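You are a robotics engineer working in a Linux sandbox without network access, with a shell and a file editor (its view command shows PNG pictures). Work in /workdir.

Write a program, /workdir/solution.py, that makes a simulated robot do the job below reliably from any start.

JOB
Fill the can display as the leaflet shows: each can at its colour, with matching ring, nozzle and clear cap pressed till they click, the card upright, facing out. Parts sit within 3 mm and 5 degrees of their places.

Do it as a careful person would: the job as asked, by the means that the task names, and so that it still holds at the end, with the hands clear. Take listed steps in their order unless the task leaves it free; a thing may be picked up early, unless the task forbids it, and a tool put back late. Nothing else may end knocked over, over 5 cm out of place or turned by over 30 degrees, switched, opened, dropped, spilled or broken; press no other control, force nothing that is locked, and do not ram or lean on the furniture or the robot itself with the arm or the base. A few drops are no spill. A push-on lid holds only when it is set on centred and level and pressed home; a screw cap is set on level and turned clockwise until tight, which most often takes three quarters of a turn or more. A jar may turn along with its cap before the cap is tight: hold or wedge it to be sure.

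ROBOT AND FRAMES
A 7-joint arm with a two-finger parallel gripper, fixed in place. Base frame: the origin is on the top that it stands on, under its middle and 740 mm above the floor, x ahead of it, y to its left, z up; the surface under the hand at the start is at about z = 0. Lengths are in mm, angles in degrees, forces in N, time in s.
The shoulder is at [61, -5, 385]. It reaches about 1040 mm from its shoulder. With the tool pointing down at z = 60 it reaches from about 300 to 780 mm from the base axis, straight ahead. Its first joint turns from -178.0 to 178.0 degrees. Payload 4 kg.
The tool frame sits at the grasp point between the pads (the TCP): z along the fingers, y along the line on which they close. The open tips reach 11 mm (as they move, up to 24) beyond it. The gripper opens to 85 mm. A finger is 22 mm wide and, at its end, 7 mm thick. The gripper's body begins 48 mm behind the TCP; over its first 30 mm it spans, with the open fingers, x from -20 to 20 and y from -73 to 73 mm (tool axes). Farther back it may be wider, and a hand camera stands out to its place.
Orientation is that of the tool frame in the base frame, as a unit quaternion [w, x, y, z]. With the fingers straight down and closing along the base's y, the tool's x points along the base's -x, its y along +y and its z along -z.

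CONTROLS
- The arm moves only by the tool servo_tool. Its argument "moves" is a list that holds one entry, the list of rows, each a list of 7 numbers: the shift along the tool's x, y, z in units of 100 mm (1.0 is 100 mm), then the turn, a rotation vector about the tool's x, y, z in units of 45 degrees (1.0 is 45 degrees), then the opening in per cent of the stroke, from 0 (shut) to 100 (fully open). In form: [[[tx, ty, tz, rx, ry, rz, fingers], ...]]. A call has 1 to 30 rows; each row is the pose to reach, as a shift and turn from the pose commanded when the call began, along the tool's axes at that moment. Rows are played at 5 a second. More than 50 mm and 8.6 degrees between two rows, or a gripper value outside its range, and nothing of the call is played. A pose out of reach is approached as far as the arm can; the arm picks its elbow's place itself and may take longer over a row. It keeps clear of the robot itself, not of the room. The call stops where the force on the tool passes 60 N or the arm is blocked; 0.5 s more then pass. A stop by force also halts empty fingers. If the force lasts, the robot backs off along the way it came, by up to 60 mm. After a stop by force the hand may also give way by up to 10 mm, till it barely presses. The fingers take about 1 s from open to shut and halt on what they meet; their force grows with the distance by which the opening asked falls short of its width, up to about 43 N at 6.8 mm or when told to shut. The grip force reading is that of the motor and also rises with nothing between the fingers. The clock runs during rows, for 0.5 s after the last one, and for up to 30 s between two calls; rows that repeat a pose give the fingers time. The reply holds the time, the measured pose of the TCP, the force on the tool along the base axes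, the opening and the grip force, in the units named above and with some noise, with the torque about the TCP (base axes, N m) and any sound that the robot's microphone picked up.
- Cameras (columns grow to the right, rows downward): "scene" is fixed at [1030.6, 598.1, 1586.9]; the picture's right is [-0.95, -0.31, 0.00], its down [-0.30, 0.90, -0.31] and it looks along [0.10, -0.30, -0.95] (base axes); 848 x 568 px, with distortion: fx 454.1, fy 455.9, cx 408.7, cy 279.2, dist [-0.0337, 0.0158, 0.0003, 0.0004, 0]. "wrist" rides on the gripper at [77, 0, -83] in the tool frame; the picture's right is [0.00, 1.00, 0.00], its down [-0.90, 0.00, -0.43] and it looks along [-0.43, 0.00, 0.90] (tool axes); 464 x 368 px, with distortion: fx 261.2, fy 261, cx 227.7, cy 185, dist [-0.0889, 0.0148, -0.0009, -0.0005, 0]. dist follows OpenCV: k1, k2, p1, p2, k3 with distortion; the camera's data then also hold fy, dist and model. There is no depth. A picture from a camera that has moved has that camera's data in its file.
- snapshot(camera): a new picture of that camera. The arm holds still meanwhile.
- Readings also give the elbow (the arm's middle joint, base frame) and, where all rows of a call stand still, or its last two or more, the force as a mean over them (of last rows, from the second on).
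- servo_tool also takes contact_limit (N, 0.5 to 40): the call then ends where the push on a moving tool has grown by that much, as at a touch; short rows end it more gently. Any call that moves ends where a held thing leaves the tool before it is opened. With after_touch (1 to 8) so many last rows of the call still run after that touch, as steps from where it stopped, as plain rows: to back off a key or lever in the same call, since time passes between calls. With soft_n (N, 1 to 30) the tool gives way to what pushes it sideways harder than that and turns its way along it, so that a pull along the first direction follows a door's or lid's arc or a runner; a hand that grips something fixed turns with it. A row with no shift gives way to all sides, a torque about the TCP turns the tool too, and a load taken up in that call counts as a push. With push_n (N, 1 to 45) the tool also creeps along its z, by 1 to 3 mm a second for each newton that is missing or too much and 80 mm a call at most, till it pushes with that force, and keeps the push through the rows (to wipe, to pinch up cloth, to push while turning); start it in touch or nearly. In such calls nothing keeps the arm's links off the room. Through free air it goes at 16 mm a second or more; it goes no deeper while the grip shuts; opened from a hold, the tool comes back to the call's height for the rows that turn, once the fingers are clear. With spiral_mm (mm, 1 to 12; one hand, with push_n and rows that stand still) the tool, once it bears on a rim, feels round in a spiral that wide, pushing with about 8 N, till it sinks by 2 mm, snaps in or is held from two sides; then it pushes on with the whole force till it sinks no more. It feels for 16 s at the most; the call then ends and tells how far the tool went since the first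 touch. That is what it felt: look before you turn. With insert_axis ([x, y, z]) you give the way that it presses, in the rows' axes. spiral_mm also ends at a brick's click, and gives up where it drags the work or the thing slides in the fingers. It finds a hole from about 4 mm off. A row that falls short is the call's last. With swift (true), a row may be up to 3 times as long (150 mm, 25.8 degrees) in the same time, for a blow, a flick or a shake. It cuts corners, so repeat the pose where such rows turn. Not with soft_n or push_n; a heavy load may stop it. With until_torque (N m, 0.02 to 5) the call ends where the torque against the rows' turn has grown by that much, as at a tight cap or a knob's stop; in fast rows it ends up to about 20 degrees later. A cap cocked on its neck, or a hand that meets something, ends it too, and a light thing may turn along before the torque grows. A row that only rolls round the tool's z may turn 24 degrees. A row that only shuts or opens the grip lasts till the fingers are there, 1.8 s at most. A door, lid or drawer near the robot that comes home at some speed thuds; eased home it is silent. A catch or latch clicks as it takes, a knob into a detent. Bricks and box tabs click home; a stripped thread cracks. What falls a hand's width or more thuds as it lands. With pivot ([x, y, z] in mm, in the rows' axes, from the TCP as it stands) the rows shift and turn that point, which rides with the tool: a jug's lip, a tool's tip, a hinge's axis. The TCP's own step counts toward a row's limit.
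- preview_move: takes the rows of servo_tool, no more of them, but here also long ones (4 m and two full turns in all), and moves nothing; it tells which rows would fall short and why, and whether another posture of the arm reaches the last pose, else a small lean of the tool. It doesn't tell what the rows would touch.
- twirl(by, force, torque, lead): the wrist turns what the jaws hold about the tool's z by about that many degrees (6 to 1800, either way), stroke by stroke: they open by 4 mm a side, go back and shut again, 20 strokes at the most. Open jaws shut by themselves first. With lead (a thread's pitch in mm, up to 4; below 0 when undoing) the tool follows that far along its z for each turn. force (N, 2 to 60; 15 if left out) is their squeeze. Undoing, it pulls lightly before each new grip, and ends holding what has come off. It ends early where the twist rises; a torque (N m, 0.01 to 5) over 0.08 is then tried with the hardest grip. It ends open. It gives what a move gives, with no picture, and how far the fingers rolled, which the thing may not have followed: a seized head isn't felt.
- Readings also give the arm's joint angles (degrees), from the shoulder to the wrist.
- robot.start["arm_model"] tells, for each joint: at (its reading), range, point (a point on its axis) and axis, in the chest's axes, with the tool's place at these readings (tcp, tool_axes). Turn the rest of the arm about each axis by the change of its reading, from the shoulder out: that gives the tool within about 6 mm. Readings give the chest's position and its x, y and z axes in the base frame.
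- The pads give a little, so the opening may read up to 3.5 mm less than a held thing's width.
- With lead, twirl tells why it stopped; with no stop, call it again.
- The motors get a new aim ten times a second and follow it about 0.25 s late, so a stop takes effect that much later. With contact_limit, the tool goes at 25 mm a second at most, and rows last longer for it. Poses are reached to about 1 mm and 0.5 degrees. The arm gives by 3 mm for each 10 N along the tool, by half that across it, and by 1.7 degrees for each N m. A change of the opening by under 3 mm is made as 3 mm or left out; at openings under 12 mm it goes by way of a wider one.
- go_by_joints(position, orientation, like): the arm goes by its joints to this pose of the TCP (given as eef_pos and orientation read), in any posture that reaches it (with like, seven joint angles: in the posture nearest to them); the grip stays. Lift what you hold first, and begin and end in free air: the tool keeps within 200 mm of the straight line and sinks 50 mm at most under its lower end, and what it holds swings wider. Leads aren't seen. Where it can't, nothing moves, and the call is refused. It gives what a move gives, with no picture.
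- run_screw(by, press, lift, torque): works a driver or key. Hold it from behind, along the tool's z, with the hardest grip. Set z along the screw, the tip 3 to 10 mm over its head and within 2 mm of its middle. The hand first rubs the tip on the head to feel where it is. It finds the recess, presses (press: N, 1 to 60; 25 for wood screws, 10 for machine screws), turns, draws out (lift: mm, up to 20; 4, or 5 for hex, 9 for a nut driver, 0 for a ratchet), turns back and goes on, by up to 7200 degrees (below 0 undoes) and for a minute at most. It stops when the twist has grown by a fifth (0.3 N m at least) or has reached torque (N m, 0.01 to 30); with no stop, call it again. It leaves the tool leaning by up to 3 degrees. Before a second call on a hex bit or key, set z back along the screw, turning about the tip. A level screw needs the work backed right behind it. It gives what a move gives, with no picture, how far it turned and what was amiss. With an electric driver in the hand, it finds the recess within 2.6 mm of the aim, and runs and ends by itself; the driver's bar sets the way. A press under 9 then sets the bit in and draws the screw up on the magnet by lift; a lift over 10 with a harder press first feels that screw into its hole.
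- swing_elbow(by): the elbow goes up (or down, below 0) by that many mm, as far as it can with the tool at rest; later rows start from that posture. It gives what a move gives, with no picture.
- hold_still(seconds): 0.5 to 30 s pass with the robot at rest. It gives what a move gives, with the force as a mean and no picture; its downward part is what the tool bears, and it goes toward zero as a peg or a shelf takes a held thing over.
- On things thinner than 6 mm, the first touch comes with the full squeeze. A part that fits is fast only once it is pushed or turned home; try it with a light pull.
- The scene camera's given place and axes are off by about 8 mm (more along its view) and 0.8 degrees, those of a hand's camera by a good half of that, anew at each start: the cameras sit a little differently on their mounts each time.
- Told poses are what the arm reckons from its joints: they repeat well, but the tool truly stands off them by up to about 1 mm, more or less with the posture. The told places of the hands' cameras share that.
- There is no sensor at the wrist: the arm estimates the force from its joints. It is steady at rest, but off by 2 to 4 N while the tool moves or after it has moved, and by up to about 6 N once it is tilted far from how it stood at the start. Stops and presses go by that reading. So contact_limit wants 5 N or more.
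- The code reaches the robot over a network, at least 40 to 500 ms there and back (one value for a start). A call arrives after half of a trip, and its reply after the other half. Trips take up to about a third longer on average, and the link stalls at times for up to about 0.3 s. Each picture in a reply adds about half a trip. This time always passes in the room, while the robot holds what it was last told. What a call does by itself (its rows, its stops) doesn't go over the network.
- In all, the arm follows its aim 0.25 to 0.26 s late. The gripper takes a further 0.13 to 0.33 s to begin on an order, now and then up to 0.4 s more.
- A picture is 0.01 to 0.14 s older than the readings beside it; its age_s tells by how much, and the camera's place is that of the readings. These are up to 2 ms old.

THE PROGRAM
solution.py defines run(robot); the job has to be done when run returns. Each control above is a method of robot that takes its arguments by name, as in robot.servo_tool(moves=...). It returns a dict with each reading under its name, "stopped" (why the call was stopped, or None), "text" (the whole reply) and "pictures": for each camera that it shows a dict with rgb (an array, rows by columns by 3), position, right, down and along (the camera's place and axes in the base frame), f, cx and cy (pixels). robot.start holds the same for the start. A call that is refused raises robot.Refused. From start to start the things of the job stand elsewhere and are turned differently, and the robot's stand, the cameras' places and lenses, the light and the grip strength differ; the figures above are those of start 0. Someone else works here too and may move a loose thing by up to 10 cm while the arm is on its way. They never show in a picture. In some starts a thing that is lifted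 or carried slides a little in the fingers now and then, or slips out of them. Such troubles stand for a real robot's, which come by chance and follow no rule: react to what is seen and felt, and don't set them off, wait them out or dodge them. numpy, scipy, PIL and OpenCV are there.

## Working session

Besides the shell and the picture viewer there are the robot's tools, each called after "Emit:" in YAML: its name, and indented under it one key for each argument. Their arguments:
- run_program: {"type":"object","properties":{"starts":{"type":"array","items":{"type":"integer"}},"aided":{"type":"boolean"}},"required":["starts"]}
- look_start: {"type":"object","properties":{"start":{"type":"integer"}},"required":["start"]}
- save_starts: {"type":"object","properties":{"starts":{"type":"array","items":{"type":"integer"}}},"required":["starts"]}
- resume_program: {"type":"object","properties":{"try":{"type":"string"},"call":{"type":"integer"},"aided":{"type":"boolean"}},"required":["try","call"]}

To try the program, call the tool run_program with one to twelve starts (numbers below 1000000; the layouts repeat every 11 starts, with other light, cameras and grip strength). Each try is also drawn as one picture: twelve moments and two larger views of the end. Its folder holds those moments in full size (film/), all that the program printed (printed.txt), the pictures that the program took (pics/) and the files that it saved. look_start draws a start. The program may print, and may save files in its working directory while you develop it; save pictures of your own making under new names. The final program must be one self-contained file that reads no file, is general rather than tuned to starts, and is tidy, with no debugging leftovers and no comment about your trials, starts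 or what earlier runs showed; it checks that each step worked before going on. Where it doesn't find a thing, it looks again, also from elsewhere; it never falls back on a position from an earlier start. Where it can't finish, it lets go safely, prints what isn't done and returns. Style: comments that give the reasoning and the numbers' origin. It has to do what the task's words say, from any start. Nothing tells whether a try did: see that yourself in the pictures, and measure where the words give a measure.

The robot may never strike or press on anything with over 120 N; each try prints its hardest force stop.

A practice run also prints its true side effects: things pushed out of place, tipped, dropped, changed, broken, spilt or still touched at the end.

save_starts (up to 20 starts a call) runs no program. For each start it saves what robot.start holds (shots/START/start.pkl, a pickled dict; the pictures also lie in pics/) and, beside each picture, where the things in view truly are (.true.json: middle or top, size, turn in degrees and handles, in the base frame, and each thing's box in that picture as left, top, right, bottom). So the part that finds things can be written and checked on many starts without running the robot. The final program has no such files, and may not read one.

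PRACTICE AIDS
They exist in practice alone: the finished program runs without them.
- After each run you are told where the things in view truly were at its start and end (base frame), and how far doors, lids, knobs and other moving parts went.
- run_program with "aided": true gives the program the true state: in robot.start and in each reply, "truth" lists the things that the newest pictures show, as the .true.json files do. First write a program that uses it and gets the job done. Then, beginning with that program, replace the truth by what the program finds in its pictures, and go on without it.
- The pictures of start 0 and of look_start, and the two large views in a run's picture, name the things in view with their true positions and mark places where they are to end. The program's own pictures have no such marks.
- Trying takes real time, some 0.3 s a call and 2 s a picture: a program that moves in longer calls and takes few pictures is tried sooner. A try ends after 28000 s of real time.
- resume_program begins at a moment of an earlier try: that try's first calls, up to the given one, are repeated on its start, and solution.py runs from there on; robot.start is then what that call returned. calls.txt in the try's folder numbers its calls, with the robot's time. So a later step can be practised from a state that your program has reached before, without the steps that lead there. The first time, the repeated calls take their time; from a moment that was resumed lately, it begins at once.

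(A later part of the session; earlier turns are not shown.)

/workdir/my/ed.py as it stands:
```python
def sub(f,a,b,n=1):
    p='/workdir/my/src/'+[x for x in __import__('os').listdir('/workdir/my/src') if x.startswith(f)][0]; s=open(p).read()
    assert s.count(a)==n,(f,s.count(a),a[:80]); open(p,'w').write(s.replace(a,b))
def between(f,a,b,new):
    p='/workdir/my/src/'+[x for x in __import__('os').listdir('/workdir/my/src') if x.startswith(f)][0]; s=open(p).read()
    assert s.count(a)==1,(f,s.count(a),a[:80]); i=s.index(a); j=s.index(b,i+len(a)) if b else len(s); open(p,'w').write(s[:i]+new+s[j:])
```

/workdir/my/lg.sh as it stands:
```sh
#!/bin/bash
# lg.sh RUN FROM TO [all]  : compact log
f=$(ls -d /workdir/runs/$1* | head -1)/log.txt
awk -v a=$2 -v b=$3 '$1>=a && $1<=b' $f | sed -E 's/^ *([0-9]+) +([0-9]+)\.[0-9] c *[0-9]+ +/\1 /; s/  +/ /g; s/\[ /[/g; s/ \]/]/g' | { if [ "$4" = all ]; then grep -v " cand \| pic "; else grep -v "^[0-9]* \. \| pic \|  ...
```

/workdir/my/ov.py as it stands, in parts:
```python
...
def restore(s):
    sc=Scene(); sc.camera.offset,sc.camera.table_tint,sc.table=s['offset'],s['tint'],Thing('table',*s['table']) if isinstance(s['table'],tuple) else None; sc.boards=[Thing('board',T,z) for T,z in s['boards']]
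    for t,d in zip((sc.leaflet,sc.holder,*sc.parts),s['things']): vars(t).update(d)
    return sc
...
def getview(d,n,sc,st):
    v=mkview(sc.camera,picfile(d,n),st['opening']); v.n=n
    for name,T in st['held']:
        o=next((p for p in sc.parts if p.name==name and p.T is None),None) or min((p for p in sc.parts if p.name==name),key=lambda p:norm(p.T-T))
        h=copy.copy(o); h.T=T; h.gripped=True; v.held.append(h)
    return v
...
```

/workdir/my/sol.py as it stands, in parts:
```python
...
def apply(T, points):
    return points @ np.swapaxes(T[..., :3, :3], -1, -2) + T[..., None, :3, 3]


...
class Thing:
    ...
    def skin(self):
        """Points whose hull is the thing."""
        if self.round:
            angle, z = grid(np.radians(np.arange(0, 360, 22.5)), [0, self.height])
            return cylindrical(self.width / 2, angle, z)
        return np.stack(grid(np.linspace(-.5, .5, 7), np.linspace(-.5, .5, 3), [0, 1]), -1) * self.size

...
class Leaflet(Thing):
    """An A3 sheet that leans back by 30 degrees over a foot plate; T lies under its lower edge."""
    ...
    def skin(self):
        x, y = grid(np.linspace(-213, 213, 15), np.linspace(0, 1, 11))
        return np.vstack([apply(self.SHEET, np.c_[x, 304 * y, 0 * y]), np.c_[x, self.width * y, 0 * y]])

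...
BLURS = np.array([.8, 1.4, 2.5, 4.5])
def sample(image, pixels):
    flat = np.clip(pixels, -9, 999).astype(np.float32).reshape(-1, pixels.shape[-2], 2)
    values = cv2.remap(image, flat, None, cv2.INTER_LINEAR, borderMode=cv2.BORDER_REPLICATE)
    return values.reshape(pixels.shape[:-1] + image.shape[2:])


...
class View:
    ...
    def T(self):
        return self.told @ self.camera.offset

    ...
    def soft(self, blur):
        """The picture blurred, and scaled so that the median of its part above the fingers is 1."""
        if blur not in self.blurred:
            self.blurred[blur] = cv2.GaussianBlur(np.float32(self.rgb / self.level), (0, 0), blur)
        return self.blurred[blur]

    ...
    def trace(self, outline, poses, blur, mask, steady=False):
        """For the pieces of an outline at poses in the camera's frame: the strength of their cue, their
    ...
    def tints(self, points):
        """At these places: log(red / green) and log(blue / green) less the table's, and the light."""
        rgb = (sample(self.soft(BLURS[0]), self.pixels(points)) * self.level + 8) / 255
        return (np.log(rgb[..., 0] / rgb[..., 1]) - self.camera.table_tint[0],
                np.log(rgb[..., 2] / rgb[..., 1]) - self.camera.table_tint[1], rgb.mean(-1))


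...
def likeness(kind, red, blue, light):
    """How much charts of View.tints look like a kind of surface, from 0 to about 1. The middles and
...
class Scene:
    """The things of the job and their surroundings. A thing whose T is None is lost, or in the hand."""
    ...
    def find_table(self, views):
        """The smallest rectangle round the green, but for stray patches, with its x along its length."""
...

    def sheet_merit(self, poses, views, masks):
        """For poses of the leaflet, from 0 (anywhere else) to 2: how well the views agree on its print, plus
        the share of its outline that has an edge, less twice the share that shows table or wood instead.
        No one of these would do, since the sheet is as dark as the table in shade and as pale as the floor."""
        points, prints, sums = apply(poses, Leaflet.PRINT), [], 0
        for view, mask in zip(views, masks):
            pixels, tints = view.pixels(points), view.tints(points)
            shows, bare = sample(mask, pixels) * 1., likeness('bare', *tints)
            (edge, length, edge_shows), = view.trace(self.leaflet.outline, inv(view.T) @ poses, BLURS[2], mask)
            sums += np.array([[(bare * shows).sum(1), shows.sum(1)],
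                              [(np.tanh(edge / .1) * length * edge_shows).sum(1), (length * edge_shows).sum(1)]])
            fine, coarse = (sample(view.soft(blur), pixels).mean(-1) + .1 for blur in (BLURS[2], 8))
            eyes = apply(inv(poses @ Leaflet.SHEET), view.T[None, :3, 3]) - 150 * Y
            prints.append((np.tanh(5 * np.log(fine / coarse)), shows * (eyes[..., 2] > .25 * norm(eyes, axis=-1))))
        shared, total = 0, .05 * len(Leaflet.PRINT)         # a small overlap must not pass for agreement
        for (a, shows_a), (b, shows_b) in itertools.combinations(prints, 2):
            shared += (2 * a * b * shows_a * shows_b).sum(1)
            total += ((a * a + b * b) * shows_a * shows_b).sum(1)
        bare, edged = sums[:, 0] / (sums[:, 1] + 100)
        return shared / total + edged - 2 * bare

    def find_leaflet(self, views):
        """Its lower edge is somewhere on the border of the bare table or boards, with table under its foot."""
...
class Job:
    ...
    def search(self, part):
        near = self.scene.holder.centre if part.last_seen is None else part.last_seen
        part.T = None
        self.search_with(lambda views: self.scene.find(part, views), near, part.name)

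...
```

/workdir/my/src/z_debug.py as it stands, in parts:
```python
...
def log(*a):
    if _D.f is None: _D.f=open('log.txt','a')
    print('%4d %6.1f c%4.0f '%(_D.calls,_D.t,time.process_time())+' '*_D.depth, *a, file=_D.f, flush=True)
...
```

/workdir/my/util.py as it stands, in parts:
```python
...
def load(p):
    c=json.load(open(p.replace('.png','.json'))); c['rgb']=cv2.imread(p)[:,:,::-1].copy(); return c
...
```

View /workdir/my/a.png

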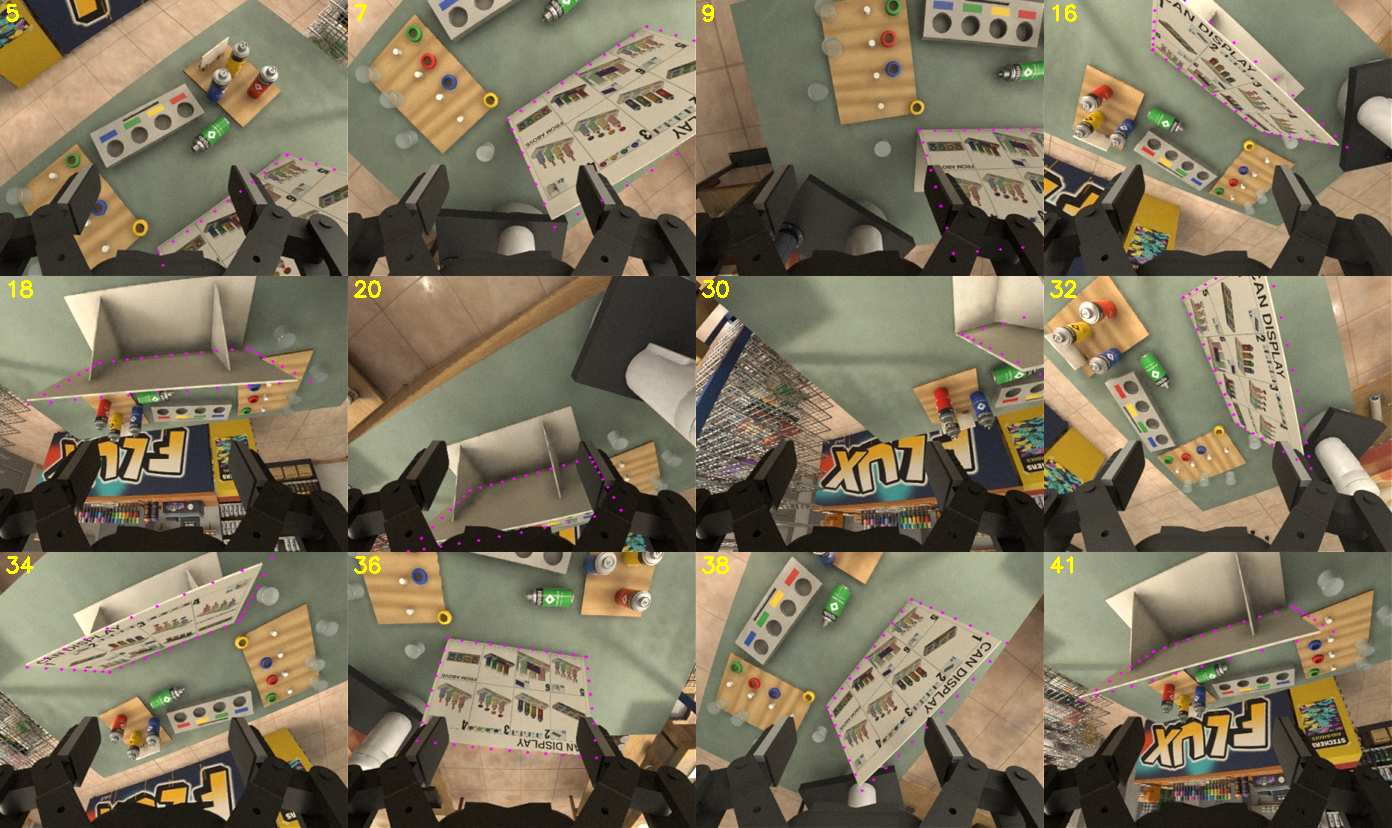

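```bash
cd /workdir/my; cat > e11.py <<'E'
from ed import *
between('e','''        points, prints, sums = apply(poses, Leaflet.PRINT), [], 0''','''        shared, total = 0''','''        points, prints, sums = apply(poses, Leaflet.PRINT), [], 0
        for view, mask in zip(views, masks):
            eyes = apply(inv(poses @ Leaflet.SHEET), view.T[None, :3, 3]) - 150 * Y
            in_front = eyes[..., 2] > .25 * norm(eyes, axis=-1)
            pixels, bare = view.pixels(points), likeness('bare', *view.tints(points))
            (edge, length, edge_shows), = view.trace(self.leaflet.outline, inv(view.T) @ poses, BLURS[2], mask)
            shows, length = sample(mask, pixels) * 1., length * edge_shows * in_front
            sums += np.array([[(bare * shows).sum(1), shows.sum(1)],
                              [(np.tanh(edge / .1) * length).sum(1), length.sum(1)]])
            fine, coarse = (sample(view.soft(blur), pixels).mean(-1) + .1 for blur in self.PB)
            prints.append((np.tanh(5 * np.log(fine / coarse)), shows * in_front))
''')
sub('e',"    def sheet_merit(","    PB = 2.5, 8\n    def sheet_merit(")
E
python e11.py; cat > t42.py <<'E'
from ov import *
def one(d):
    if not os.path.exists(d+'/states.pkl'): return
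    S=pickle.load(open(d+'/states.pkl','rb')); L=open(d+'/log.txt').read().split('\n')
    ns=[int(l.split()[0]) for l in L if ' leaflet [' in l]
    if not ns: return
    sc=restore(S[max(S)]); true=sc.leaflet.T; sc.camera.offset=np.eye(4); out=[]
    for last in ns[:2]:
      vs=[getview(d,n,sc,S[n]) for n in sorted(S) if n<=last]; sc.find_table(vs)
      for PB in ((2.5,8),(4.5,12)):
        Scene.PB=PB; rec=[]; f=Scene.sheet_merit
        def g(s,P,*a):
            m=f(s,P,*a); rec.append((P,m)); return m
        Scene.sheet_merit=g; sc.find_leaflet(vs); Scene.sheet_merit=f
        P=np.vstack([r[0] for r in rec]); m=np.hstack([r[1] for r in rec])
        e=norm(apply(P,sc.leaflet.skin())-apply(true,sc.leaflet.skin()),axis=-1).max(1)
        out.append('T%.2f e%.0f F%.2f/%.2f'%(m.max(),e[m.argmax()],m[e>45].max(),m[e>130].max()))
    print(d[-11:],len(vs),' | '.join(out),flush=True)
if __name__=='__main__':
    from multiprocessing import Pool
    with Pool(2) as P: P.map(one,sorted(glob.glob('/workdir/runs/020*')+glob.glob('/workdir/runs/019*')),1)
E
time python t42.py
```

```text
019_start23 5 T1.32 e15 F0.92/0.62 | T1.36 e15 F0.96/0.66
019_start16 5 T1.21 e2 F0.96/0.64 | T1.22 e4 F0.95/0.65
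019_start24 5 T1.55 e4 F1.15/0.86 | T1.56 e5 F1.17/0.85
019_start25 7 T1.42 e8 F0.99/0.72 | T1.44 e7 F1.01/0.74
019_start27 5 T1.61 e3 F1.20/0.87 | T1.61 e2 F1.20/0.87
019_start28 6 T1.33 e6 F0.97/0.77 | T1.39 e9 F0.99/0.87
019_start29 6 T1.60 e4 F1.20/0.88 | T1.62 e5 F1.23/0.93
019_start30 5 T1.42 e8 F1.11/0.79 | T1.44 e5 F1.11/0.81
019_start32 3 T1.32 e8 F0.98/0.64 | T1.31 e9 F1.00/0.67
019_start31 6 T1.48 e9 F1.05/0.88 | T1.51 e6 F1.06/0.86
020_start26 6 T1.16 e8 F0.81/0.62 | T1.19 e7 F0.86/0.66
020_start33 7 T1.36 e5 F0.87/0.42 | T1.32 e5 F0.84/0.50
020_start35 5 T1.26 e10 F0.90/0.63 | T1.29 e9 F0.93/0.67
020_start36 7 T1.50 e5 F1.02/0.73 | T1.51 e5 F1.01/0.74
020_start34 11 T0.91 e3 F0.78/0.78 | T0.97 e4 F0.67/0.62 | T0.91 e2 F0.62/0.31 | T0.88 e3 F0.58/0.31
020_start37 6 T1.36 e4 F1.04/0.79 | T1.36 e3 F1.05/0.79
020_start38 5 T1.50 e12 F1.13/0.76 | T1.52 e9 F1.14/0.81
020_start39 6 T1.28 e7 F0.97/0.94 | T1.30 e8 F0.97/0.97
020_start40 6 T1.23 e10 F0.90/0.74 | T1.27 e10 F0.96/0.77
020_start41 5 T1.59 e11 F1.27/0.92 | T1.59 e10 F1.26/0.91
020_start42 6 T1.34 e12 F0.98/0.86 | T1.35 e14 F0.98/0.85
020_start43 3 T1.54 e3 F1.22/0.94 | T1.52 e2 F1.20/0.93
real	1m1.675s
user	1m57.911s
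sys	0m2.703s
```

```bash
cd /workdir/my; for s in 35 36 26 37 42; do echo == $s; n=$(grep "#### PART card" ../runs/020_start$s/log.txt | awk '{print $1}'); W=175 ./lg.sh 020_start$s $n $((n+45)) all | grep -v "find \[" | head -$([ $s = 35 -o $s = 26 -o $s = 36 ] && echo 22 || echo 0); done
```

```text
== 35
905 display True holder [655.7 67.9 15.] t0 y23 ERR [-0.3 -1.1 0.] tilt 0/0 dyaw-0.5 pres 1.00 0.61 ['blue can [749.8 125.5 70.5] t0 y23 ERR [0.8 -1.5 -0.5] tilt 0/0']
905 #### PART card None
905 > pick card
906 . servo 2 [749. 126. 192.] F [1. 1.1 -0.7] op 85.3 g 0.0 q 
906 > inspect card
907 . go_by [749.6 125. 242.6] F [-0.1 -0.7 -0.3] op 85.3 g 0.1 q [10 66 1 24 -1 89 -2] 
908 . go_by [862.1 -95.3 136.8] F [-0.2 0.8 1.3] op 85.3 g 0.1 q [-15 70 1 44 -32 47 -117] 
910 . go_by [868.7 -45. 187.] F [0. -0.8 -0.4] op 85.3 g 0.1 q [6 69 -1 36 30 57 116] 
911 . go_by [868.7 -45. 137.5] F [0.3 -0.9 -0.5] op 85.3 g 0.1 q [6 73 0 37 31 53 114] 
912 = card [897.9 -73.2 40.5] t0 y131 ERR [-0.1 -0.2 -0.5] tilt 0/0 dyaw0.5 pres [0.9, 0.86]
912 take c8.5 [888.5 -62.6 79.5] lean30 head-49 q [4. 82. 0. 16. 26. 65. 120.]
913 . servo 2 [868.5 -45.3 137.1] F [1.7 -1.1 -0.3] op 20.0 g 0.0 q 
914 . go_by [888.5 -62.8 128.7] F [-2. -0.7 2.3] op 20.0 g 0.1 q [4 82 -1 17 28 64 119] 
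915 place card [898.2 -74. 40.5] t0 y131 ERR [0.2 -1. -0.5] tilt 0/0 dyaw0.2 pres 0.94 1.00
916 . servo 3 [888.9 -63. 128.7] F [-0.5 -1.2 1.2] op 20.0 g 0.0 q 
917 . servo 15 T [889. -63.7 79.2] F [0.8 0.2 2.5] op 20.0 g 0.0 q 
918 place card [898.5 -74.3 40.5] t0 y131 ERR [0.5 -1.3 -0.5] tilt 0/0 dyaw0.0 pres 0.55 1.00
919 . servo 3 [889. -63.7 79.2] F [0.9 0.3 2.4] op 20.0 g 0.0 q 
920 . servo 2 [889. -63.7 79.2] F [1.1 0.3 2.2] op 4.1 g 24.3 q 
920 took [23.5 0. 68.7] pitch -149.8
921 . servo 4 [889.1 -63.7 139.4] F [-1.3 0.2 1.] op 4.1 g 24.1 q 
921 > deliver card True
== 36
550 display True holder [516.3 190.8 15.] t0 y173 ERR [-0.7 -0.2 -0.] tilt 0/0 dyaw0.1 pres 1.00 0.46 ['blue can [406.9 185.6 70.5] t0 y173 ERR [-1.1 -0.4 -0.5] tilt 0/0']
550 #### PART card None
550 > pick card
551 . servo 2 [406.4 185.6 193.8] F [-1.3 0.9 -2.9] op 85.3 g 0.0 q 
551 > inspect card
552 . go_by [406.8 184.3 243.1] F [0.5 0.6 -1.5] op 85.3 g 0.1 q [27 24 -1 110 0 46 -5] 
553 . go_by [626.7 159. 212.7] F [1.4 0.5 -2.6] op 85.3 g 0.1 q [14 48 0 70 -3 63 -47] 
554 . go_by [767.4 39.1 145.4] F [-0.9 2.2 -2.1] op 85.3 g 0.2 q [0 72 2 30 -9 78 -88] 
556 . go_by [731.5 15.4 137.3] F [0. 1.6 -0.6] op 85.3 g 0.1 q [-8 52 0 88 -56 23 -94] 
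557 = card [767.2 36. 40.5] t0 y133 ERR [-0.8 -0. -0.5] tilt 0/0 dyaw0.1 pres [0.98, 0.92]
557 take c2.0 [767.2 36. 84.9] lean0 head-227 q [3. 72. 0. 30. 0. 78. -50.]
558 . servo 2 [731.7 15.1 137.1] F [-0.3 1.7 -0.3] op 19.9 g 0.1 q 
559 . go_by [730.6 13.7 186.7] F [0.4 2.7 -1.1] op 19.9 g 0.0 q [-7 47 1 87 -47 27 -103] 
560 . go_by [767.2 36.5 133.7] F [2.2 3.1 1.9] op 19.9 g 0.1 q [3 73 2 30 -2 78 -49] 
561 place card [767.4 34.8 40.5] t0 y133 ERR [-0.6 -1.2 -0.5] tilt 0/0 dyaw0.0 pres 0.99 1.00
562 . servo 3 [767.2 34.3 133.4] F [1.6 1.1 1.9] op 19.9 g 0.1 q 
563 . servo 15 T [767.4 34.6 84.7] F [-0.1 1.2 -1.7] op 19.9 g 0.1 q 
564 place card [767.1 35.4 40.5] t0 y133 ERR [-0.9 -0.6 -0.5] tilt 0/0 dyaw0.0 pres 0.99 1.00
565 . servo 3 [766.9 35.8 85.] F [-0.4 1.7 -2.] op 19.9 g 0.2 q 
566 . servo 2 [766.9 35.8 84.9] F [-0.4 1.9 -1.9] op 4.0 g 28.8 q 
566 took [0.3 0. 76.9] pitch 179.9
567 . servo 4 [767.6 35.1 145.5] F [-1.1 0.6 -0.9] op 0.0 g 26.6 q stopped in row 4: the held thing left the tool; the commanded pose is now the measured one 
== 26
574 display True holder [558. 90.7 15.] t0 y141 ERR [1. 0.7 0.] tilt 0/0 dyaw0.4 pres 1.00 0.29 ['blue can [461.9 143.8 70.5] t0 y141 ERR [-0.1 -0.2 -0.5] tilt 0/0']
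574 #### PART card None
574 > pick card
575 . servo 2 [462.7 144.5 192.8] F [-0.9 -1. -0.7] op 85.2 g 0.1 q 
575 > inspect card
576 . go_by [462.7 142.9 242.6] F [-0.6 -1. -1.2] op 85.2 g 0.1 q [16 32 0 95 -5 62 -23] 
577 . go_by [682.5 98. 198.1] F [-1.8 0.1 -0.3] op 85.2 g 0.0 q [4 53 1 62 -12 64 -72] 
578 . go_by [836.9 -27.5 144.1] F [-1.1 -1. -0.2] op 85.2 g 0.1 q [-8 73 2 30 -20 66 -120] 
580 . go_by [836.9 1.9 193.9] F [-0.1 -1.1 -0.7] op 85.2 g 0.0 q [6 70 -1 29 17 69 124] 
581 . go_by [837.6 2.3 144.5] F [-0.4 -1.2 0.3] op 85.2 g 0.2 q [6 73 -1 31 18 64 123] 
582 = card [851.4 -12.8 40.5] t0 y134 ERR [0.4 0.2 -0.5] tilt 0/0 dyaw0.3 pres [0.89, 0.98]
582 take c7.1 [849.1 -10.6 75.8] lean20 head-46 q [5. 77. 0. 24. 17. 66. 124.]
583 . servo 2 [837.3 2.2 144.] F [-0.5 -1.5 0.] op 20.1 g 0.0 q 
584 . go_by [849.1 -10.8 125.7] F [-0.9 -0.8 -0.7] op 20.1 g 0.0 q [5 77 -1 25 18 66 124] 
585 place card [851.7 -13.1 40.5] t0 y134 ERR [0.7 -0.1 -0.5] tilt 0/0 dyaw0.2 pres 0.97 1.00
586 . servo 3 [849.2 -10.9 126.1] F [-0.5 -1. -0.8] op 20.1 g 0.1 q 
587 . servo 15 T [849.4 -11.3 76.] F [-0.5 -0.9 -0.3] op 20.1 g 0.1 q 
588 place card [851.6 -13.1 40.5] t0 y134 ERR [0.6 -0.1 -0.5] tilt 0/0 dyaw0.3 pres 0.89 1.00
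589 . servo 3 [849.4 -11.2 76.2] F [-0.6 -0.9 -0.3] op 20.1 g 0.0 q 
590 . servo 2 [849.4 -11.2 76.1] F [-0.6 -0.9 -0.3] op 4.0 g 30.3 q 
590 took [20.7 0. 64.9] pitch -159.9
591 . servo 4 [849.2 -10.7 136.5] F [0. -1.2 -0.3] op 4.0 g 29.9 q 
== 37
== 42
```

```bash
cd /workdir/my; W=190 ./lg.sh 020_start35 921 945 all | grep -v "find \[" | head -34; echo; W=190 ./lg.sh 020_start26 591 612 all | grep -v "find \[" | head -30;  echo; W=190 ./lg.sh 020_start36 567 601 | head -30
```

```text
921 . servo 4 [889.1 -63.7 139.4] F [-1.3 0.2 1.] op 4.1 g 24.1 q 
921 > deliver card True
921 bring False [482. 267.6 79.2] lean30 head-148 q [32. 66. 0. 54. 0. 90. 0.]
922 . go_by [697.5 140.3 373.4] F [0.1 -1.5 -0.7] op 4.1 g 24.3 q [18 43 0 50 13 78 60] 
923 . go_by [355.3 187.9 494.8] F [2.5 0.8 -2.1] op 4.1 g 24.0 q [31 5 -1 85 0 90 0] 
924 . go_by [453.7 249.7 347.9] F [0.2 -0.6 -0.6] op 0.0 g 21.8 q [32 35 -1 70 0 90 0] the held thing left the tool; the commanded pose is now the measured one thud
924 !! TROUBLE the card slipped out of the fingers
924 > pick card
925 . servo 2 [453.6 249.7 347.8] F [0.2 -0.6 -0.6] op 85.3 g 0.0 q 
925 > inspect card
925 > search card
926 . go_by [503.1 278.5 234.] F [-0.8 0.6 -1.] op 85.3 g 0.1 q [32 43 0 76 0 68 -2] 
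928 . go_by [508.2 155.6 216.1] F [-0.8 1. 0.8] op 85.3 g 0.1 q [7 39 0 91 -22 59 -55] 
930 . go_by [399.4 343.2 215.3] F [2.1 0.6 1.2] op 85.3 g 0.0 q [57 41 1 88 20 62 53] 
932 . go_by [415.6 275.4 234.8] F [0.3 2. 0.7] op 85.3 g 0.2 q [41 32 -1 98 9 54 58] 
934 . go_by [534.7 248.1 215.3] F [1.8 0.6 0.1] op 85.3 g 0.2 q [25 56 0 56 -4 88 -10] 
936 . go_by [484.9 454.9 235.6] F [0.7 1. -0.4] op 85.3 g 0.1 q [45 56 0 48 -4 82 -29] 
938 . go_by [457.5 335.9 215.2] F [0.7 1.5 -0.5] op 85.3 g 0.0 q [30 37 1 96 -29 46 -84] 
940 . go_by [649.4 162.8 234.1] F [1. 0.1 -0.2] op 85.3 g 0.0 q [12 48 0 65 -8 65 -99] 
942 . go_by [678.5 269.9 234.6] F [2.4 0.1 1.] op 85.3 g 0.0 q [25 68 -1 22 5 96 34] 
944 . go_by [485.7 360.1 223.5] F [1.1 -0.9 0.6] op 85.3 g 0.1 q [40 52 -3 60 4 81 17] 
945 . go_by [263.9 313.7 215.9] F [1.9 -0.7 -1.5] op 85.3 g 0.1 q [57 36 -1 97 1 66 2] 

591 . servo 4 [849.2 -10.7 136.5] F [0. -1.2 -0.3] op 4.0 g 29.9 q 
591 > deliver card True
591 bring False [372. 342.1 76.1] lean20 head-132 q [48. 54. 0. 79. 0. 67. 0.]
592 . go_by [390.4 341.5 129.5] F [-0.9 -0.8 -0.4] op 0.0 g 27.3 q [46 55 0 76 2 69 3] the held thing left the tool; the commanded pose is now the measured one 
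592 !! TROUBLE the card slipped out of the fingers
592 > pick card
593 . servo 2 [390.6 341.5 129.4] F [-1. -0.9 -0.2] op 85.2 g 0.1 q 
593 > inspect card
593 > search card
594 . go_by [430.5 382. 234.8] F [-1.1 -2.1 -0.9] op 85.2 g 0.0 q [46 44 0 74 0 70 -1] 
596 . go_by [467.3 265.2 215.7] F [-0.9 -1.6 0.3] op 85.2 g 0.0 q [22 40 1 88 -22 61 -54] 
598 . go_by [362. 236.9 216.2] F [0. -0.1 -0.3] op 85.2 g 0.0 q [27 20 2 130 -44 22 -90] 
600 . go_by [430. 331.7 215.7] F [-1.5 -2. -0.7] op 85.2 g 0.0 q [32 32 1 106 -32 36 -96] 
602 . go_by [486.8 440.5 233.9] F [-1.2 -2.3 -1.3] op 85.2 g 0.2 q [43 54 -1 53 -4 78 -42] 
604 . go_by [485. 234.3 234.6] F [-0.5 0.3 -0.8] op 85.2 g 0.1 q [27 38 -1 86 -1 63 -12] 
606 . go_by [402.2 325. 215.6] F [-0.1 -0.9 -0.9] op 85.2 g 0.0 q [52 42 -1 85 18 67 42] 
608 . go_by [304.4 494.2 216.] F [-0.1 -1.7 0.4] op 85.2 g 0.0 q [58 56 0 55 -10 87 -26] 
610 . go_by [286.4 363.2 215.4] F [0.1 -0.9 -0.6] op 85.2 g 0.2 q [43 31 0 109 -30 44 -66] 
612 . go_by [264.9 205.2 234.5] F [0.5 -0.3 -0.7] op 85.2 g 0.2 q [40 16 2 126 -9 42 -46] 

567 !! TROUBLE the card slipped out of the fingers
567 > pick card
568 > inspect card
568 > search card
574 find ['card [768.3 30.3 40.5] t0 y133 ERR [-0.7 -1.7 -0.5] tilt 0/3 dyaw0.1']
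578 = card [767.7 31. 40.5] t0 y133 ERR [-1.3 -1. -0.5] tilt 0/3 dyaw-0.1 pres [0.86, 0.85]
578 take c2.0 [767.7 31. 84.9] lean0 head-227 q [3. 72. 0. 30. 0. 78. -50.]
581 place card [766.9 30.9 40.5] t0 y133 ERR [-2.1 -1.1 -0.5] tilt 0/3 dyaw0.1 pres 1.00 1.00
584 place card [767. 31. 40.5] t0 y133 ERR [-2. -1. -0.5] tilt 0/3 dyaw0.1 pres 0.97 1.00
586 took [0.2 0. 77.] pitch -179.9
587 > deliver card True
587 bring True [521.7 235.8 96.8] lean4 head-187 q [29. 46. 0. 87. 4. 49. -39.]
591 grip [0.2 0. 77.] pitch -179.9 card [521.5 232.5 106.9] t4 y173 ERR [-1.5 0.5 -0.1] tilt 4/4 dyaw-0.0
591 display True holder [515.9 191.2 15.] t0 y173 ERR [-1.1 0.2 -0.] tilt 0/0 dyaw0.1 pres 1.00 0.56 []
591 > insert card
593 grip [0.2 0. 77.] pitch -179.9 card [521.4 232.7 73.9] t4 y173 ERR [-0.6 -0.3 -0.1] tilt 4/4 dyaw-0.1
593 display True holder [516.1 191.2 15.] t0 y173 ERR [-0.9 0.2 -0.] tilt 0/0 dyaw0.0 pres 1.00 0.55 []
595 > leave card True
598 display True holder [515.9 190.7 15.] t0 y173 ERR [-1.1 -0.3 -0.] tilt 0/0 dyaw0.2 pres 1.00 0.72 ['card [520.6 230.4 40.5] t0 y173 ERR [-1.4 -0.6 -0.5] tilt 0/0 dyaw0.2']
598 > card_is_home
600 card home True card [522.3 229.8 43.] t2 y173 ERR [0.3 -1.2 2.] tilt 2/0 dyaw0.1 [0. -0. 2.5]
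600 > withdraw
601 END
```

```bash
cd /workdir/my; cat > slips.py <<'E'
# every grasp: part, seconds held, slip / slide
import glob,re,sys,numpy as np
for d in sorted(sum([glob.glob('/workdir/runs/%s*'%a) for a in sys.argv[1:]],[])):
    out=[]; part=None; t0=None; n=0; held=0
    for l in open(d+'/log.txt'):
        w=l.split()
        if len(w)<3 or not w[0].isdigit(): continue
        t=float(w[1])
        if '#### PART' in l: part=l.split('PART')[1].split(); part=part[1] if part[0] in('red','yellow','green','blue') else part[0]
        if ' took ' in l: t0=t; n+=1; out.append(part[:2] if part!='card' else 'CARD' ); out[-1]={'can':'C','ring':'r','nozzle':'n','cap':'p','card':'K'}[part]; e0=None
        if 'slipped' in l: out[-1]+='!%.0fs@%.0f'%(t-t0,t)
        m=re.search(r' grip \[.*ERR \[(.*?)\]',l)
        if m:
            e=np.array([float(x) for x in m.group(1).split()])
            if 2.5<np.linalg.norm(e)<25 and '~' not in out[-1]: out[-1]+='~%.0f'%e[2]
    print(d.split('/')[-1],' '.join(out))
E
python slips.py 016 017 018 020
```

```text
016_start0 C C C C r r r r n
016_start1 C
016_start5 C
016_start7 C C
017_start0 n n n n p p p p K
018_start12 C!2s@162 C!1s@210 C C C C r r r r n n n n p p p p K K!2s@1127
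018_start16 
018_start18 C C C C r r r r n n~1
018_start20 C C!2s@262 C!1s@307 C C C!1s@482 C C r r r r n n n n p p p p K K~-0 K~-0 K~0
020_start26 C C C C r r r r n n n n p p p p K!8s@1041
020_start33 C C C
020_start34 
020_start35 C!3s@197 C!2s@235 C~8 C C C C C r r r r n n n n p p p p K!12s@1460
020_start36 C C C C r r r r n n n n p p p p!5s@888 p K!2s@970 K
020_start37 C C C C r r r r n n n n p p p p K K
020_start38 C C C C r r r r n n n
020_start39 C C C
020_start40 C~0 C C C r r r r n n n n
020_start41 C C C C r r r r n n n n p p p p K K
020_start42 C!1s@221 C C C C C~2 r r r r n n n n p p p~-2 p K K~-0
020_start43 C!2s@178 C C C
```

View /workdir/runs/020_start26/film.png

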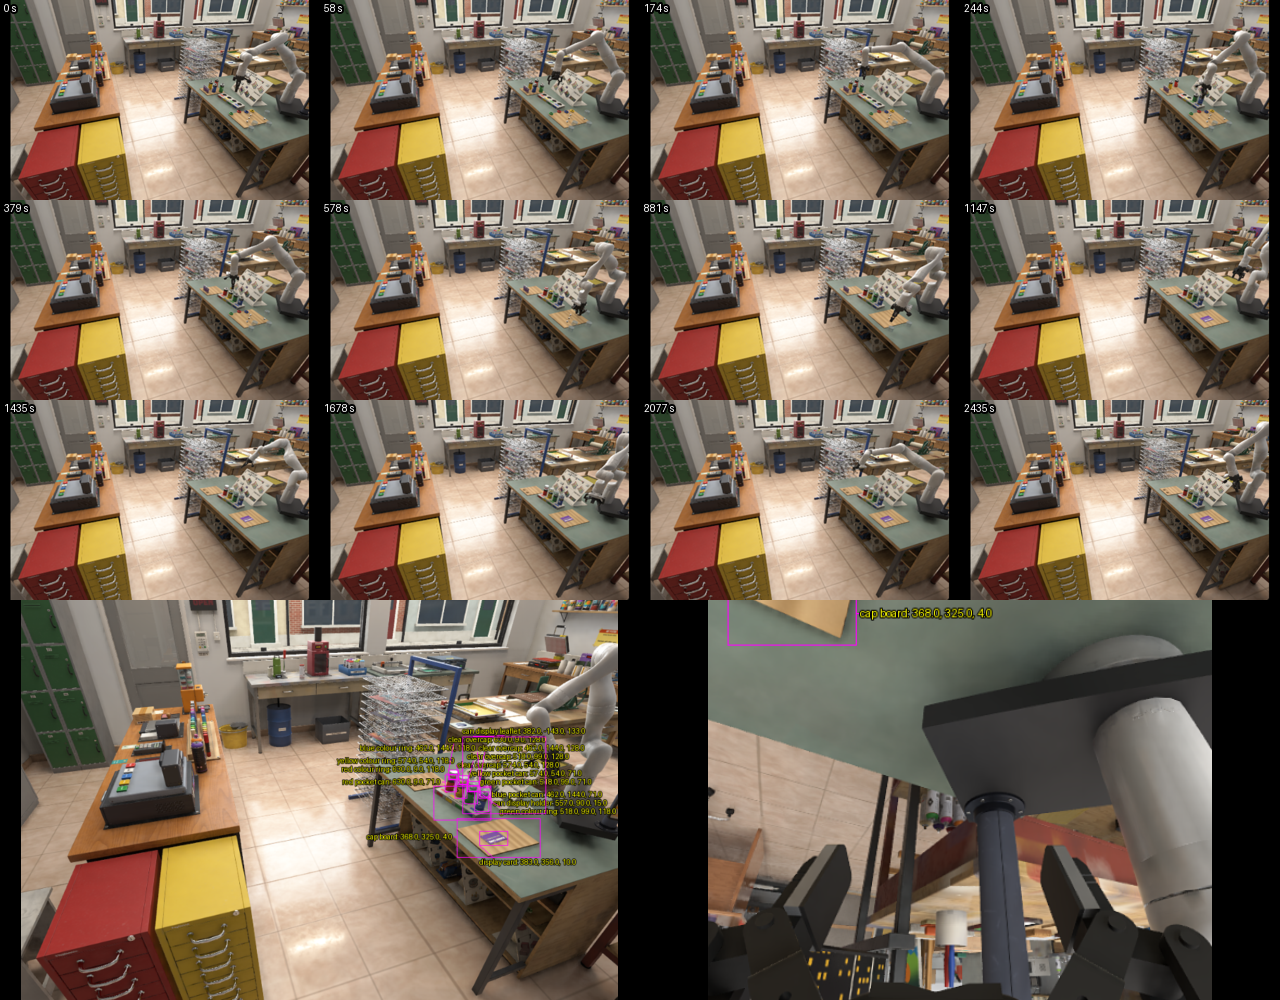

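```bash
cd /workdir/my; for s in 37 41 42; do echo == $s; n=$(grep "#### PART card" ../runs/020_start$s/log.txt | awk '{print $1}'); W=180 ./lg.sh 020_start$s $n $((n+62)) | grep -v "find \[\|display\|> " | head -16; done; echo == 36; n=$(grep "cap slipped" ../runs/020_start36/log.txt | awk '{print $1}'); W=170 ./lg.sh 020_start36 $((n-9)) $((n+14)) all | grep -v "go_by.*op 85" | head -30
```

```text
== 37
523 #### PART card None
531 = card [851. -12.8 40.5] t0 y134 ERR [-0. 0.2 -0.5] tilt 0/0 dyaw0.3 pres [0.95, 0.97]
531 take c7.0 [848.7 -10.5 75.8] lean20 head-46 q [5. 77. 0. 25. 17. 66. 124.]
534 place card [851.1 -12.7 40.5] t0 y134 ERR [0.1 0.3 -0.5] tilt 0/0 dyaw0.5 pres 0.97 1.00
537 place card [851.2 -12.9 40.5] t0 y134 ERR [0.2 0.1 -0.5] tilt 0/0 dyaw0.4 pres 0.92 1.00
539 took [19.9 -0. 65.2] pitch -159.9
540 bring False [372.5 342.8 76.1] lean20 head-132 q [48. 54. 0. 79. 0. 68. 0.]
542 grip [19.9 -0. 65.2] pitch -159.9 card [369.4 340.1 95.8] t0 y48 ERR [-0.6 0.1 -0.2] tilt 0/0 dyaw-0.2
549 took [-0.1 -0. 79.2] pitch -179.9
550 bring True [586. 126.4 99.] lean4 head-39 q [15. 49. 0. 81. 3. 54. 124.]
553 grip [-0.1 -0. 79.2] pitch -179.9 card [584.2 123.9 107.8] t4 y141 ERR [1.2 -1.1 -0.2] tilt 4/4 dyaw-0.2
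555 grip [-0.1 -0. 79.2] pitch -179.9 card [582.8 124.6 74.6] t4 y141 ERR [0.8 -0.4 0.6] tilt 4/4 dyaw0.3
560 grip [-0.1 -0. 79.2] pitch -179.9 card [582.4 124.5 74.6] t4 y141 ERR [0.4 -0.5 -0.4] tilt 4/4 dyaw0.3
565 grip [-0.1 -0. 79.2] pitch -179.9 card [582.8 124.4 73.9] t4 y141 ERR [0.8 -0.6 -0.1] tilt 4/4 dyaw0.3
570 grip [-0.1 -0. 79.2] pitch -179.9 card [583.2 124.3 73.8] t4 y141 ERR [1.2 -0.7 -0.2] tilt 4/4 dyaw0.3
577 card home False card [581.8 122.1 42.3] t4 y141 ERR [-1.2 -0.9 1.3] tilt 4/3 dyaw-0.1 [0. -0. 1.8]
== 41
602 #### PART card None
609 = card [866.5 -50.7 40.5] t0 y144 ERR [-0.5 -0.7 -0.5] tilt 0/0 dyaw-0.3 pres [0.87, 0.92]
609 take c7.5 [861.6 -47.1 83.8] lean20 head-36 q [1. 76. 0. 25. 14. 63. 138.]
613 place card [867.2 -50.9 40.5] t0 y144 ERR [0.2 -0.9 -0.5] tilt 0/0 dyaw-0.1 pres 0.97 1.00
616 place card [867.5 -51.1 40.5] t0 y144 ERR [0.5 -1.1 -0.5] tilt 0/0 dyaw-0.2 pres 0.88 1.00
618 took [19.7 -0. 73.3] pitch -160.0
619 bring False [394.2 -405.1 75.6] lean20 head-230 q [-50. 61. 0. 62. 0. 77. 0.]
624 grip [19.7 -0. 73.3] pitch -160.0 card [390. -400.4 86.8] t0 y-50 ERR [-0. 0.6 -0.2] tilt 0/0 dyaw-0.5
631 took [-0.2 0. 79.5] pitch -179.9
632 bring True [613.8 70.1 99.3] lean4 head68 q [8. 47. 0. 85. 3. 44. -123.]
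636 grip [-0.2 0. 79.5] pitch -179.9 card [616.9 68.7 107.3] t4 y-112 ERR [-0.1 -1.3 -0.7] tilt 4/4 dyaw-0.5
638 grip [-0.2 0. 79.5] pitch -179.9 card [615.6 70.1 74.4] t4 y-112 ERR [-0.4 -0.9 -0.6] tilt 4/4 dyaw-0.5
647 card home True card [617.9 69.8 40.7] t0 y-112 ERR [-0.1 -0.2 -0.3] tilt 0/0 dyaw-0.4 [0. -0. 0.2]
648 END
== 42
601 #### PART card None
608 = card [838.7 -17.5 40.5] t0 y135 ERR [0.7 0.5 -0.5] tilt 0/0 dyaw-0.2 pres [0.93, 0.89]
608 take c7.2 [834.3 -13.2 83.8] lean20 head-225 q [5. 72. 0. 34. 17. 62. -57.]
611 place card [838.3 -17.2 40.5] t0 y135 ERR [0.3 0.8 -0.5] tilt 0/0 dyaw0.0 pres 1.00 1.00
614 place card [838.2 -17.2 40.5] t0 y135 ERR [0.2 0.8 -0.5] tilt 0/0 dyaw-0.1 pres 1.00 1.00
616 took [-20.4 -0. 73.] pitch 160.1
617 bring False [307.6 534.8 75.6] lean20 head-115 q [65. 46. 0. 99. 0. 15. 0.]
620 grip [-20.4 -0. 73.] pitch 160.1 card [310.3 539.7 87.9] t0 y-115 ERR [0.3 0.7 -0.1] tilt 0/0 dyaw0.0
628 took [0.2 0. 79.8] pitch 179.9
629 bring True [569.5 156.4 99.6] lean4 head-150 q [19. 45. 0. 88. 5. 46. 7.]
631 grip [0.2 0. 79.8] pitch 179.9 card [571.5 153. 107.9] t4 y-150 ERR [3.5 2. -0.1] tilt 4/4 dyaw0.3
633 grip [0.2 0. 79.8] pitch 179.9 card [570.4 154. 73.8] t4 y-151 ERR [3.4 2. -0.2] tilt 4/4 dyaw0.3
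638 grip [0.2 0. 79.8] pitch 179.9 card [571.1 154.4 74.2] t4 y-151 ERR [5.1 3.4 -0.8] tilt 4/5 dyaw0.4
643 grip [0.2 0. 79.8] pitch 179.9 card [571. 154.6 74.8] t4 y-151 ERR [5. 3.6 -1.2] tilt 4/6 dyaw0.4
648 grip [0.2 0. 79.8] pitch 179.9 card [570.9 154. 73.7] t4 y-150 ERR [5.9 4. -2.3] tilt 4/8 dyaw0.5
654 grip [0.2 0. 79.8] pitch 179.9 card [570.7 153.8 74.3] t4 y-150 ERR [6.7 3.8 -1.7] tilt 4/9 dyaw0.5
== 36
511 . go_by [313.1 528.9 92.9] F [-0.7 -1. -0.5] op 62.4 g 0.0 q [64 57 -1 75 1 48 -2] 
512 place cap [313.5 529.2 27.5] t0 y-6 ERR [-0.5 -0.8 -0.5] tilt 0/0 pres 0.67 1.00
513 . servo 3 [313.3 528.8 93.] F [-0.8 -1.1 -0.5] op 62.4 g 0.1 q 
514 . servo 15 T [313.3 529.1 43.] F [0.6 0.5 0.4] op 62.4 g 0.0 q 
515 place cap [313.2 528.7 27.5] t0 y-6 ERR [-0.8 -1.3 -0.5] tilt 0/0 pres 0.71 1.00
516 . servo 3 [313.4 529.1 43.] F [0.5 0.4 0.4] op 62.4 g 0.1 q 
517 . servo 2 [313.4 529.1 43.2] F [0.6 0.3 0.5] op 46.4 g 31.8 q 
517 took [-0.5 0. 35.2] pitch 179.9
518 . servo 4 [313.1 528.6 102.7] F [-1.1 1.4 -2.6] op 46.4 g 31.3 q 
518 > deliver cap True
518 bring True [406.9 185.5 143.7] lean0 head-157 q [28. 26. 0. 112. 0. 42. -5.]
519 . go_by [314. 528.5 152.1] F [2.1 1.1 -1.8] op 46.4 g 32.3 q [64 52 0 74 0 54 -1] 
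520 . go_by [393.5 403.2 185.4] F [1.6 1.6 -1.7] op 26.9 g 1.3 q [50 42 0 88 0 49 -2] the held thing left the tool; the commanded pose is now the measured one thud
520 !! TROUBLE the cap slipped out of the fingers
520 > pick cap
521 . servo 2 [389.5 406.8 184.7] F [0. 2.8 0.2] op 85.3 g 0.1 q 
521 > inspect cap
521 > search cap
527 find ['cap [376.8 446.8 27.5] t0 y2 ERR [-0.2 -0.2 -0.5] tilt 0/0']
531 = cap [376.5 446.4 27.5] t0 y-3 ERR [-0.5 -0.6 -0.5] tilt 0/0 pres [1.0, 0.83]
531 take c0.2 [376.5 446.4 42.8] lean0 head-127 q [55. 53. 0. 85. -0. 42. -1.]
532 . servo 2 [380.6 458.8 121.3] F [0.9 0.5 -0.7] op 62.4 g 0.0 q 
533 . go_by [376. 446.3 92.] F [-0.3 2.3 -1.4] op 62.4 g 0.1 q [55 53 0 85 -1 42 0] 
534 place cap [376.6 446.2 27.5] t0 y-3 ERR [-0.4 -0.8 -0.5] tilt 0/0 pres 0.87 1.00
```

```bash
cd /workdir/my; W=150 ./lg.sh 020_start42 621 662 all | grep -v "display\|grip \[" | cut -c1-130 | head -48; python ov.py 020_start42 620-662 4
```

```text
621 . servo 4 [307.4 534.7 87.5] F [-0.3 2. 0.6] op 4.2 g 28.5 q 
622 . servo 7 T [307.8 535.9 75.5] F [-0.5 1.1 2.4] op 4.2 g 28.3 q stopped in row 6: the force on the tool changed by as much as 
622 > regrip_card 0.0
623 . servo 2 [307.8 535.8 75.4] F [-0.5 1.1 1.9] op 14.1 g 0.1 q 
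624 . servo 5 [310.5 542.3 79.1] F [1.4 1.5 0.7] op 14.1 g 0.1 q 
625 . servo 3 [310.9 541.2 80.2] F [1.5 1.3 0.4] op 14.1 g 0.0 q 
627 . servo 3 [311.5 544. 80.] F [1.4 1.6 0.7] op 14.1 g 0.0 q 
628 . servo 2 [311.5 543.9 79.8] F [1.4 1.6 1.] op 4.2 g 28.2 q 
628 took [0.2 0. 79.8] pitch 179.9
629 . servo 4 [312.3 543.8 139.9] F [0.5 1.4 2.4] op 4.2 g 28.3 q 
629 bring True [569.5 156.4 99.6] lean4 head-150 q [19. 45. 0. 88. 5. 46. 7.]
630 . go_by [569.6 155.8 155.2] F [1.6 1. 1.6] op 4.2 g 28.2 q [19 45 0 88 6 46 7] 
631 > insert card
632 . servo 4 [568.7 156.9 121.1] F [1.1 2. 0.6] op 4.2 g 27.9 q 
634 . servo 3 [568.8 156.9 121.3] F [0.8 2. 1.1] op 4.2 g 28.2 q 
635 . servo 10 T [570.2 157.5 106.8] F [0.4 0.6 1.8] op 4.2 g 27.7 q stopped in row 7: the force on the tool changed by as much as
636 . servo 3 [569.6 157.3 121.7] F [0.2 2.1 3.5] op 4.2 g 27.9 q 
637 . servo 3 [569.6 157.2 121.6] F [0.2 2.2 3.1] op 4.2 g 27.7 q 
639 . servo 3 [569.6 157.3 121.6] F [0.2 2.2 3.1] op 4.2 g 28.1 q 
640 . servo 10 T [569.9 157.5 104.6] F [0.6 1.6 2.3] op 4.2 g 28.0 q stopped in row 7: the force on the tool changed by as much as
641 . servo 3 [569.5 157.7 122.3] F [0.4 1.9 2.8] op 4.2 g 27.6 q 
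642 . servo 3 [569.5 157.6 122.2] F [0.5 2. 2.5] op 4.2 g 28.1 q 
644 . servo 3 [567.8 156.6 122.4] F [0.4 2. 2.4] op 4.2 g 28.1 q 
645 . servo 10 T [568.1 156.8 103.7] F [1.4 1.1 1.1] op 4.2 g 28.0 q stopped in row 8: the force on the tool changed by as much as
646 . servo 3 [567.9 156.5 121.3] F [0.8 0.8 1.5] op 4.2 g 28.2 q 
647 . servo 3 [569. 157.2 121.] F [0.7 0.8 0.6] op 4.2 g 27.9 q 
649 . servo 3 [570.8 158.4 121.] F [0.3 1.1 0.2] op 4.2 g 27.9 q 
650 . servo 10 T [571.6 158.4 100.1] F [0.5 1.2 0.1] op 4.2 g 27.9 q stopped in row 9: the force on the tool changed by as much as
651 . servo 3 [571.5 158.7 121.9] F [1.3 -0.2 1.5] op 4.2 g 28.2 q 
652 . servo 3 [570.8 158.1 122.5] F [1.8 0.1 0.6] op 4.2 g 28.3 q 
653 . servo 3 [568.9 157. 121.7] F [1.1 0.6 0.3] op 4.2 g 27.8 q 
655 . servo 3 [568.9 155.5 121.6] F [1.3 0.7 0.2] op 4.2 g 28.1 q 
656 . servo 10 T [568.4 155.5 100.6] F [-0.1 -0.3 1.1] op 4.2 g 28.1 q stopped in row 8: the force on the tool changed by as much 
657 . servo 3 [568.4 155.1 122.2] F [0.9 0.3 1.5] op 4.2 g 28.4 q 
658 . servo 3 [568.7 156.5 121.7] F [1.4 1. 0.5] op 4.2 g 27.9 q 
660 . servo 3 [568.2 158.9 121.8] F [1.5 0.8 1.] op 4.2 g 27.4 q 
661 . servo 10 T [569.8 158.3 102.2] F [2. -0.3 1.9] op 4.2 g 27.8 q stopped in row 8: the force on the tool changed by as much as
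662 . servo 3 [568.2 158.8 121.7] F [0.2 1.1 1.8] op 4.2 g 27.9 q 
```

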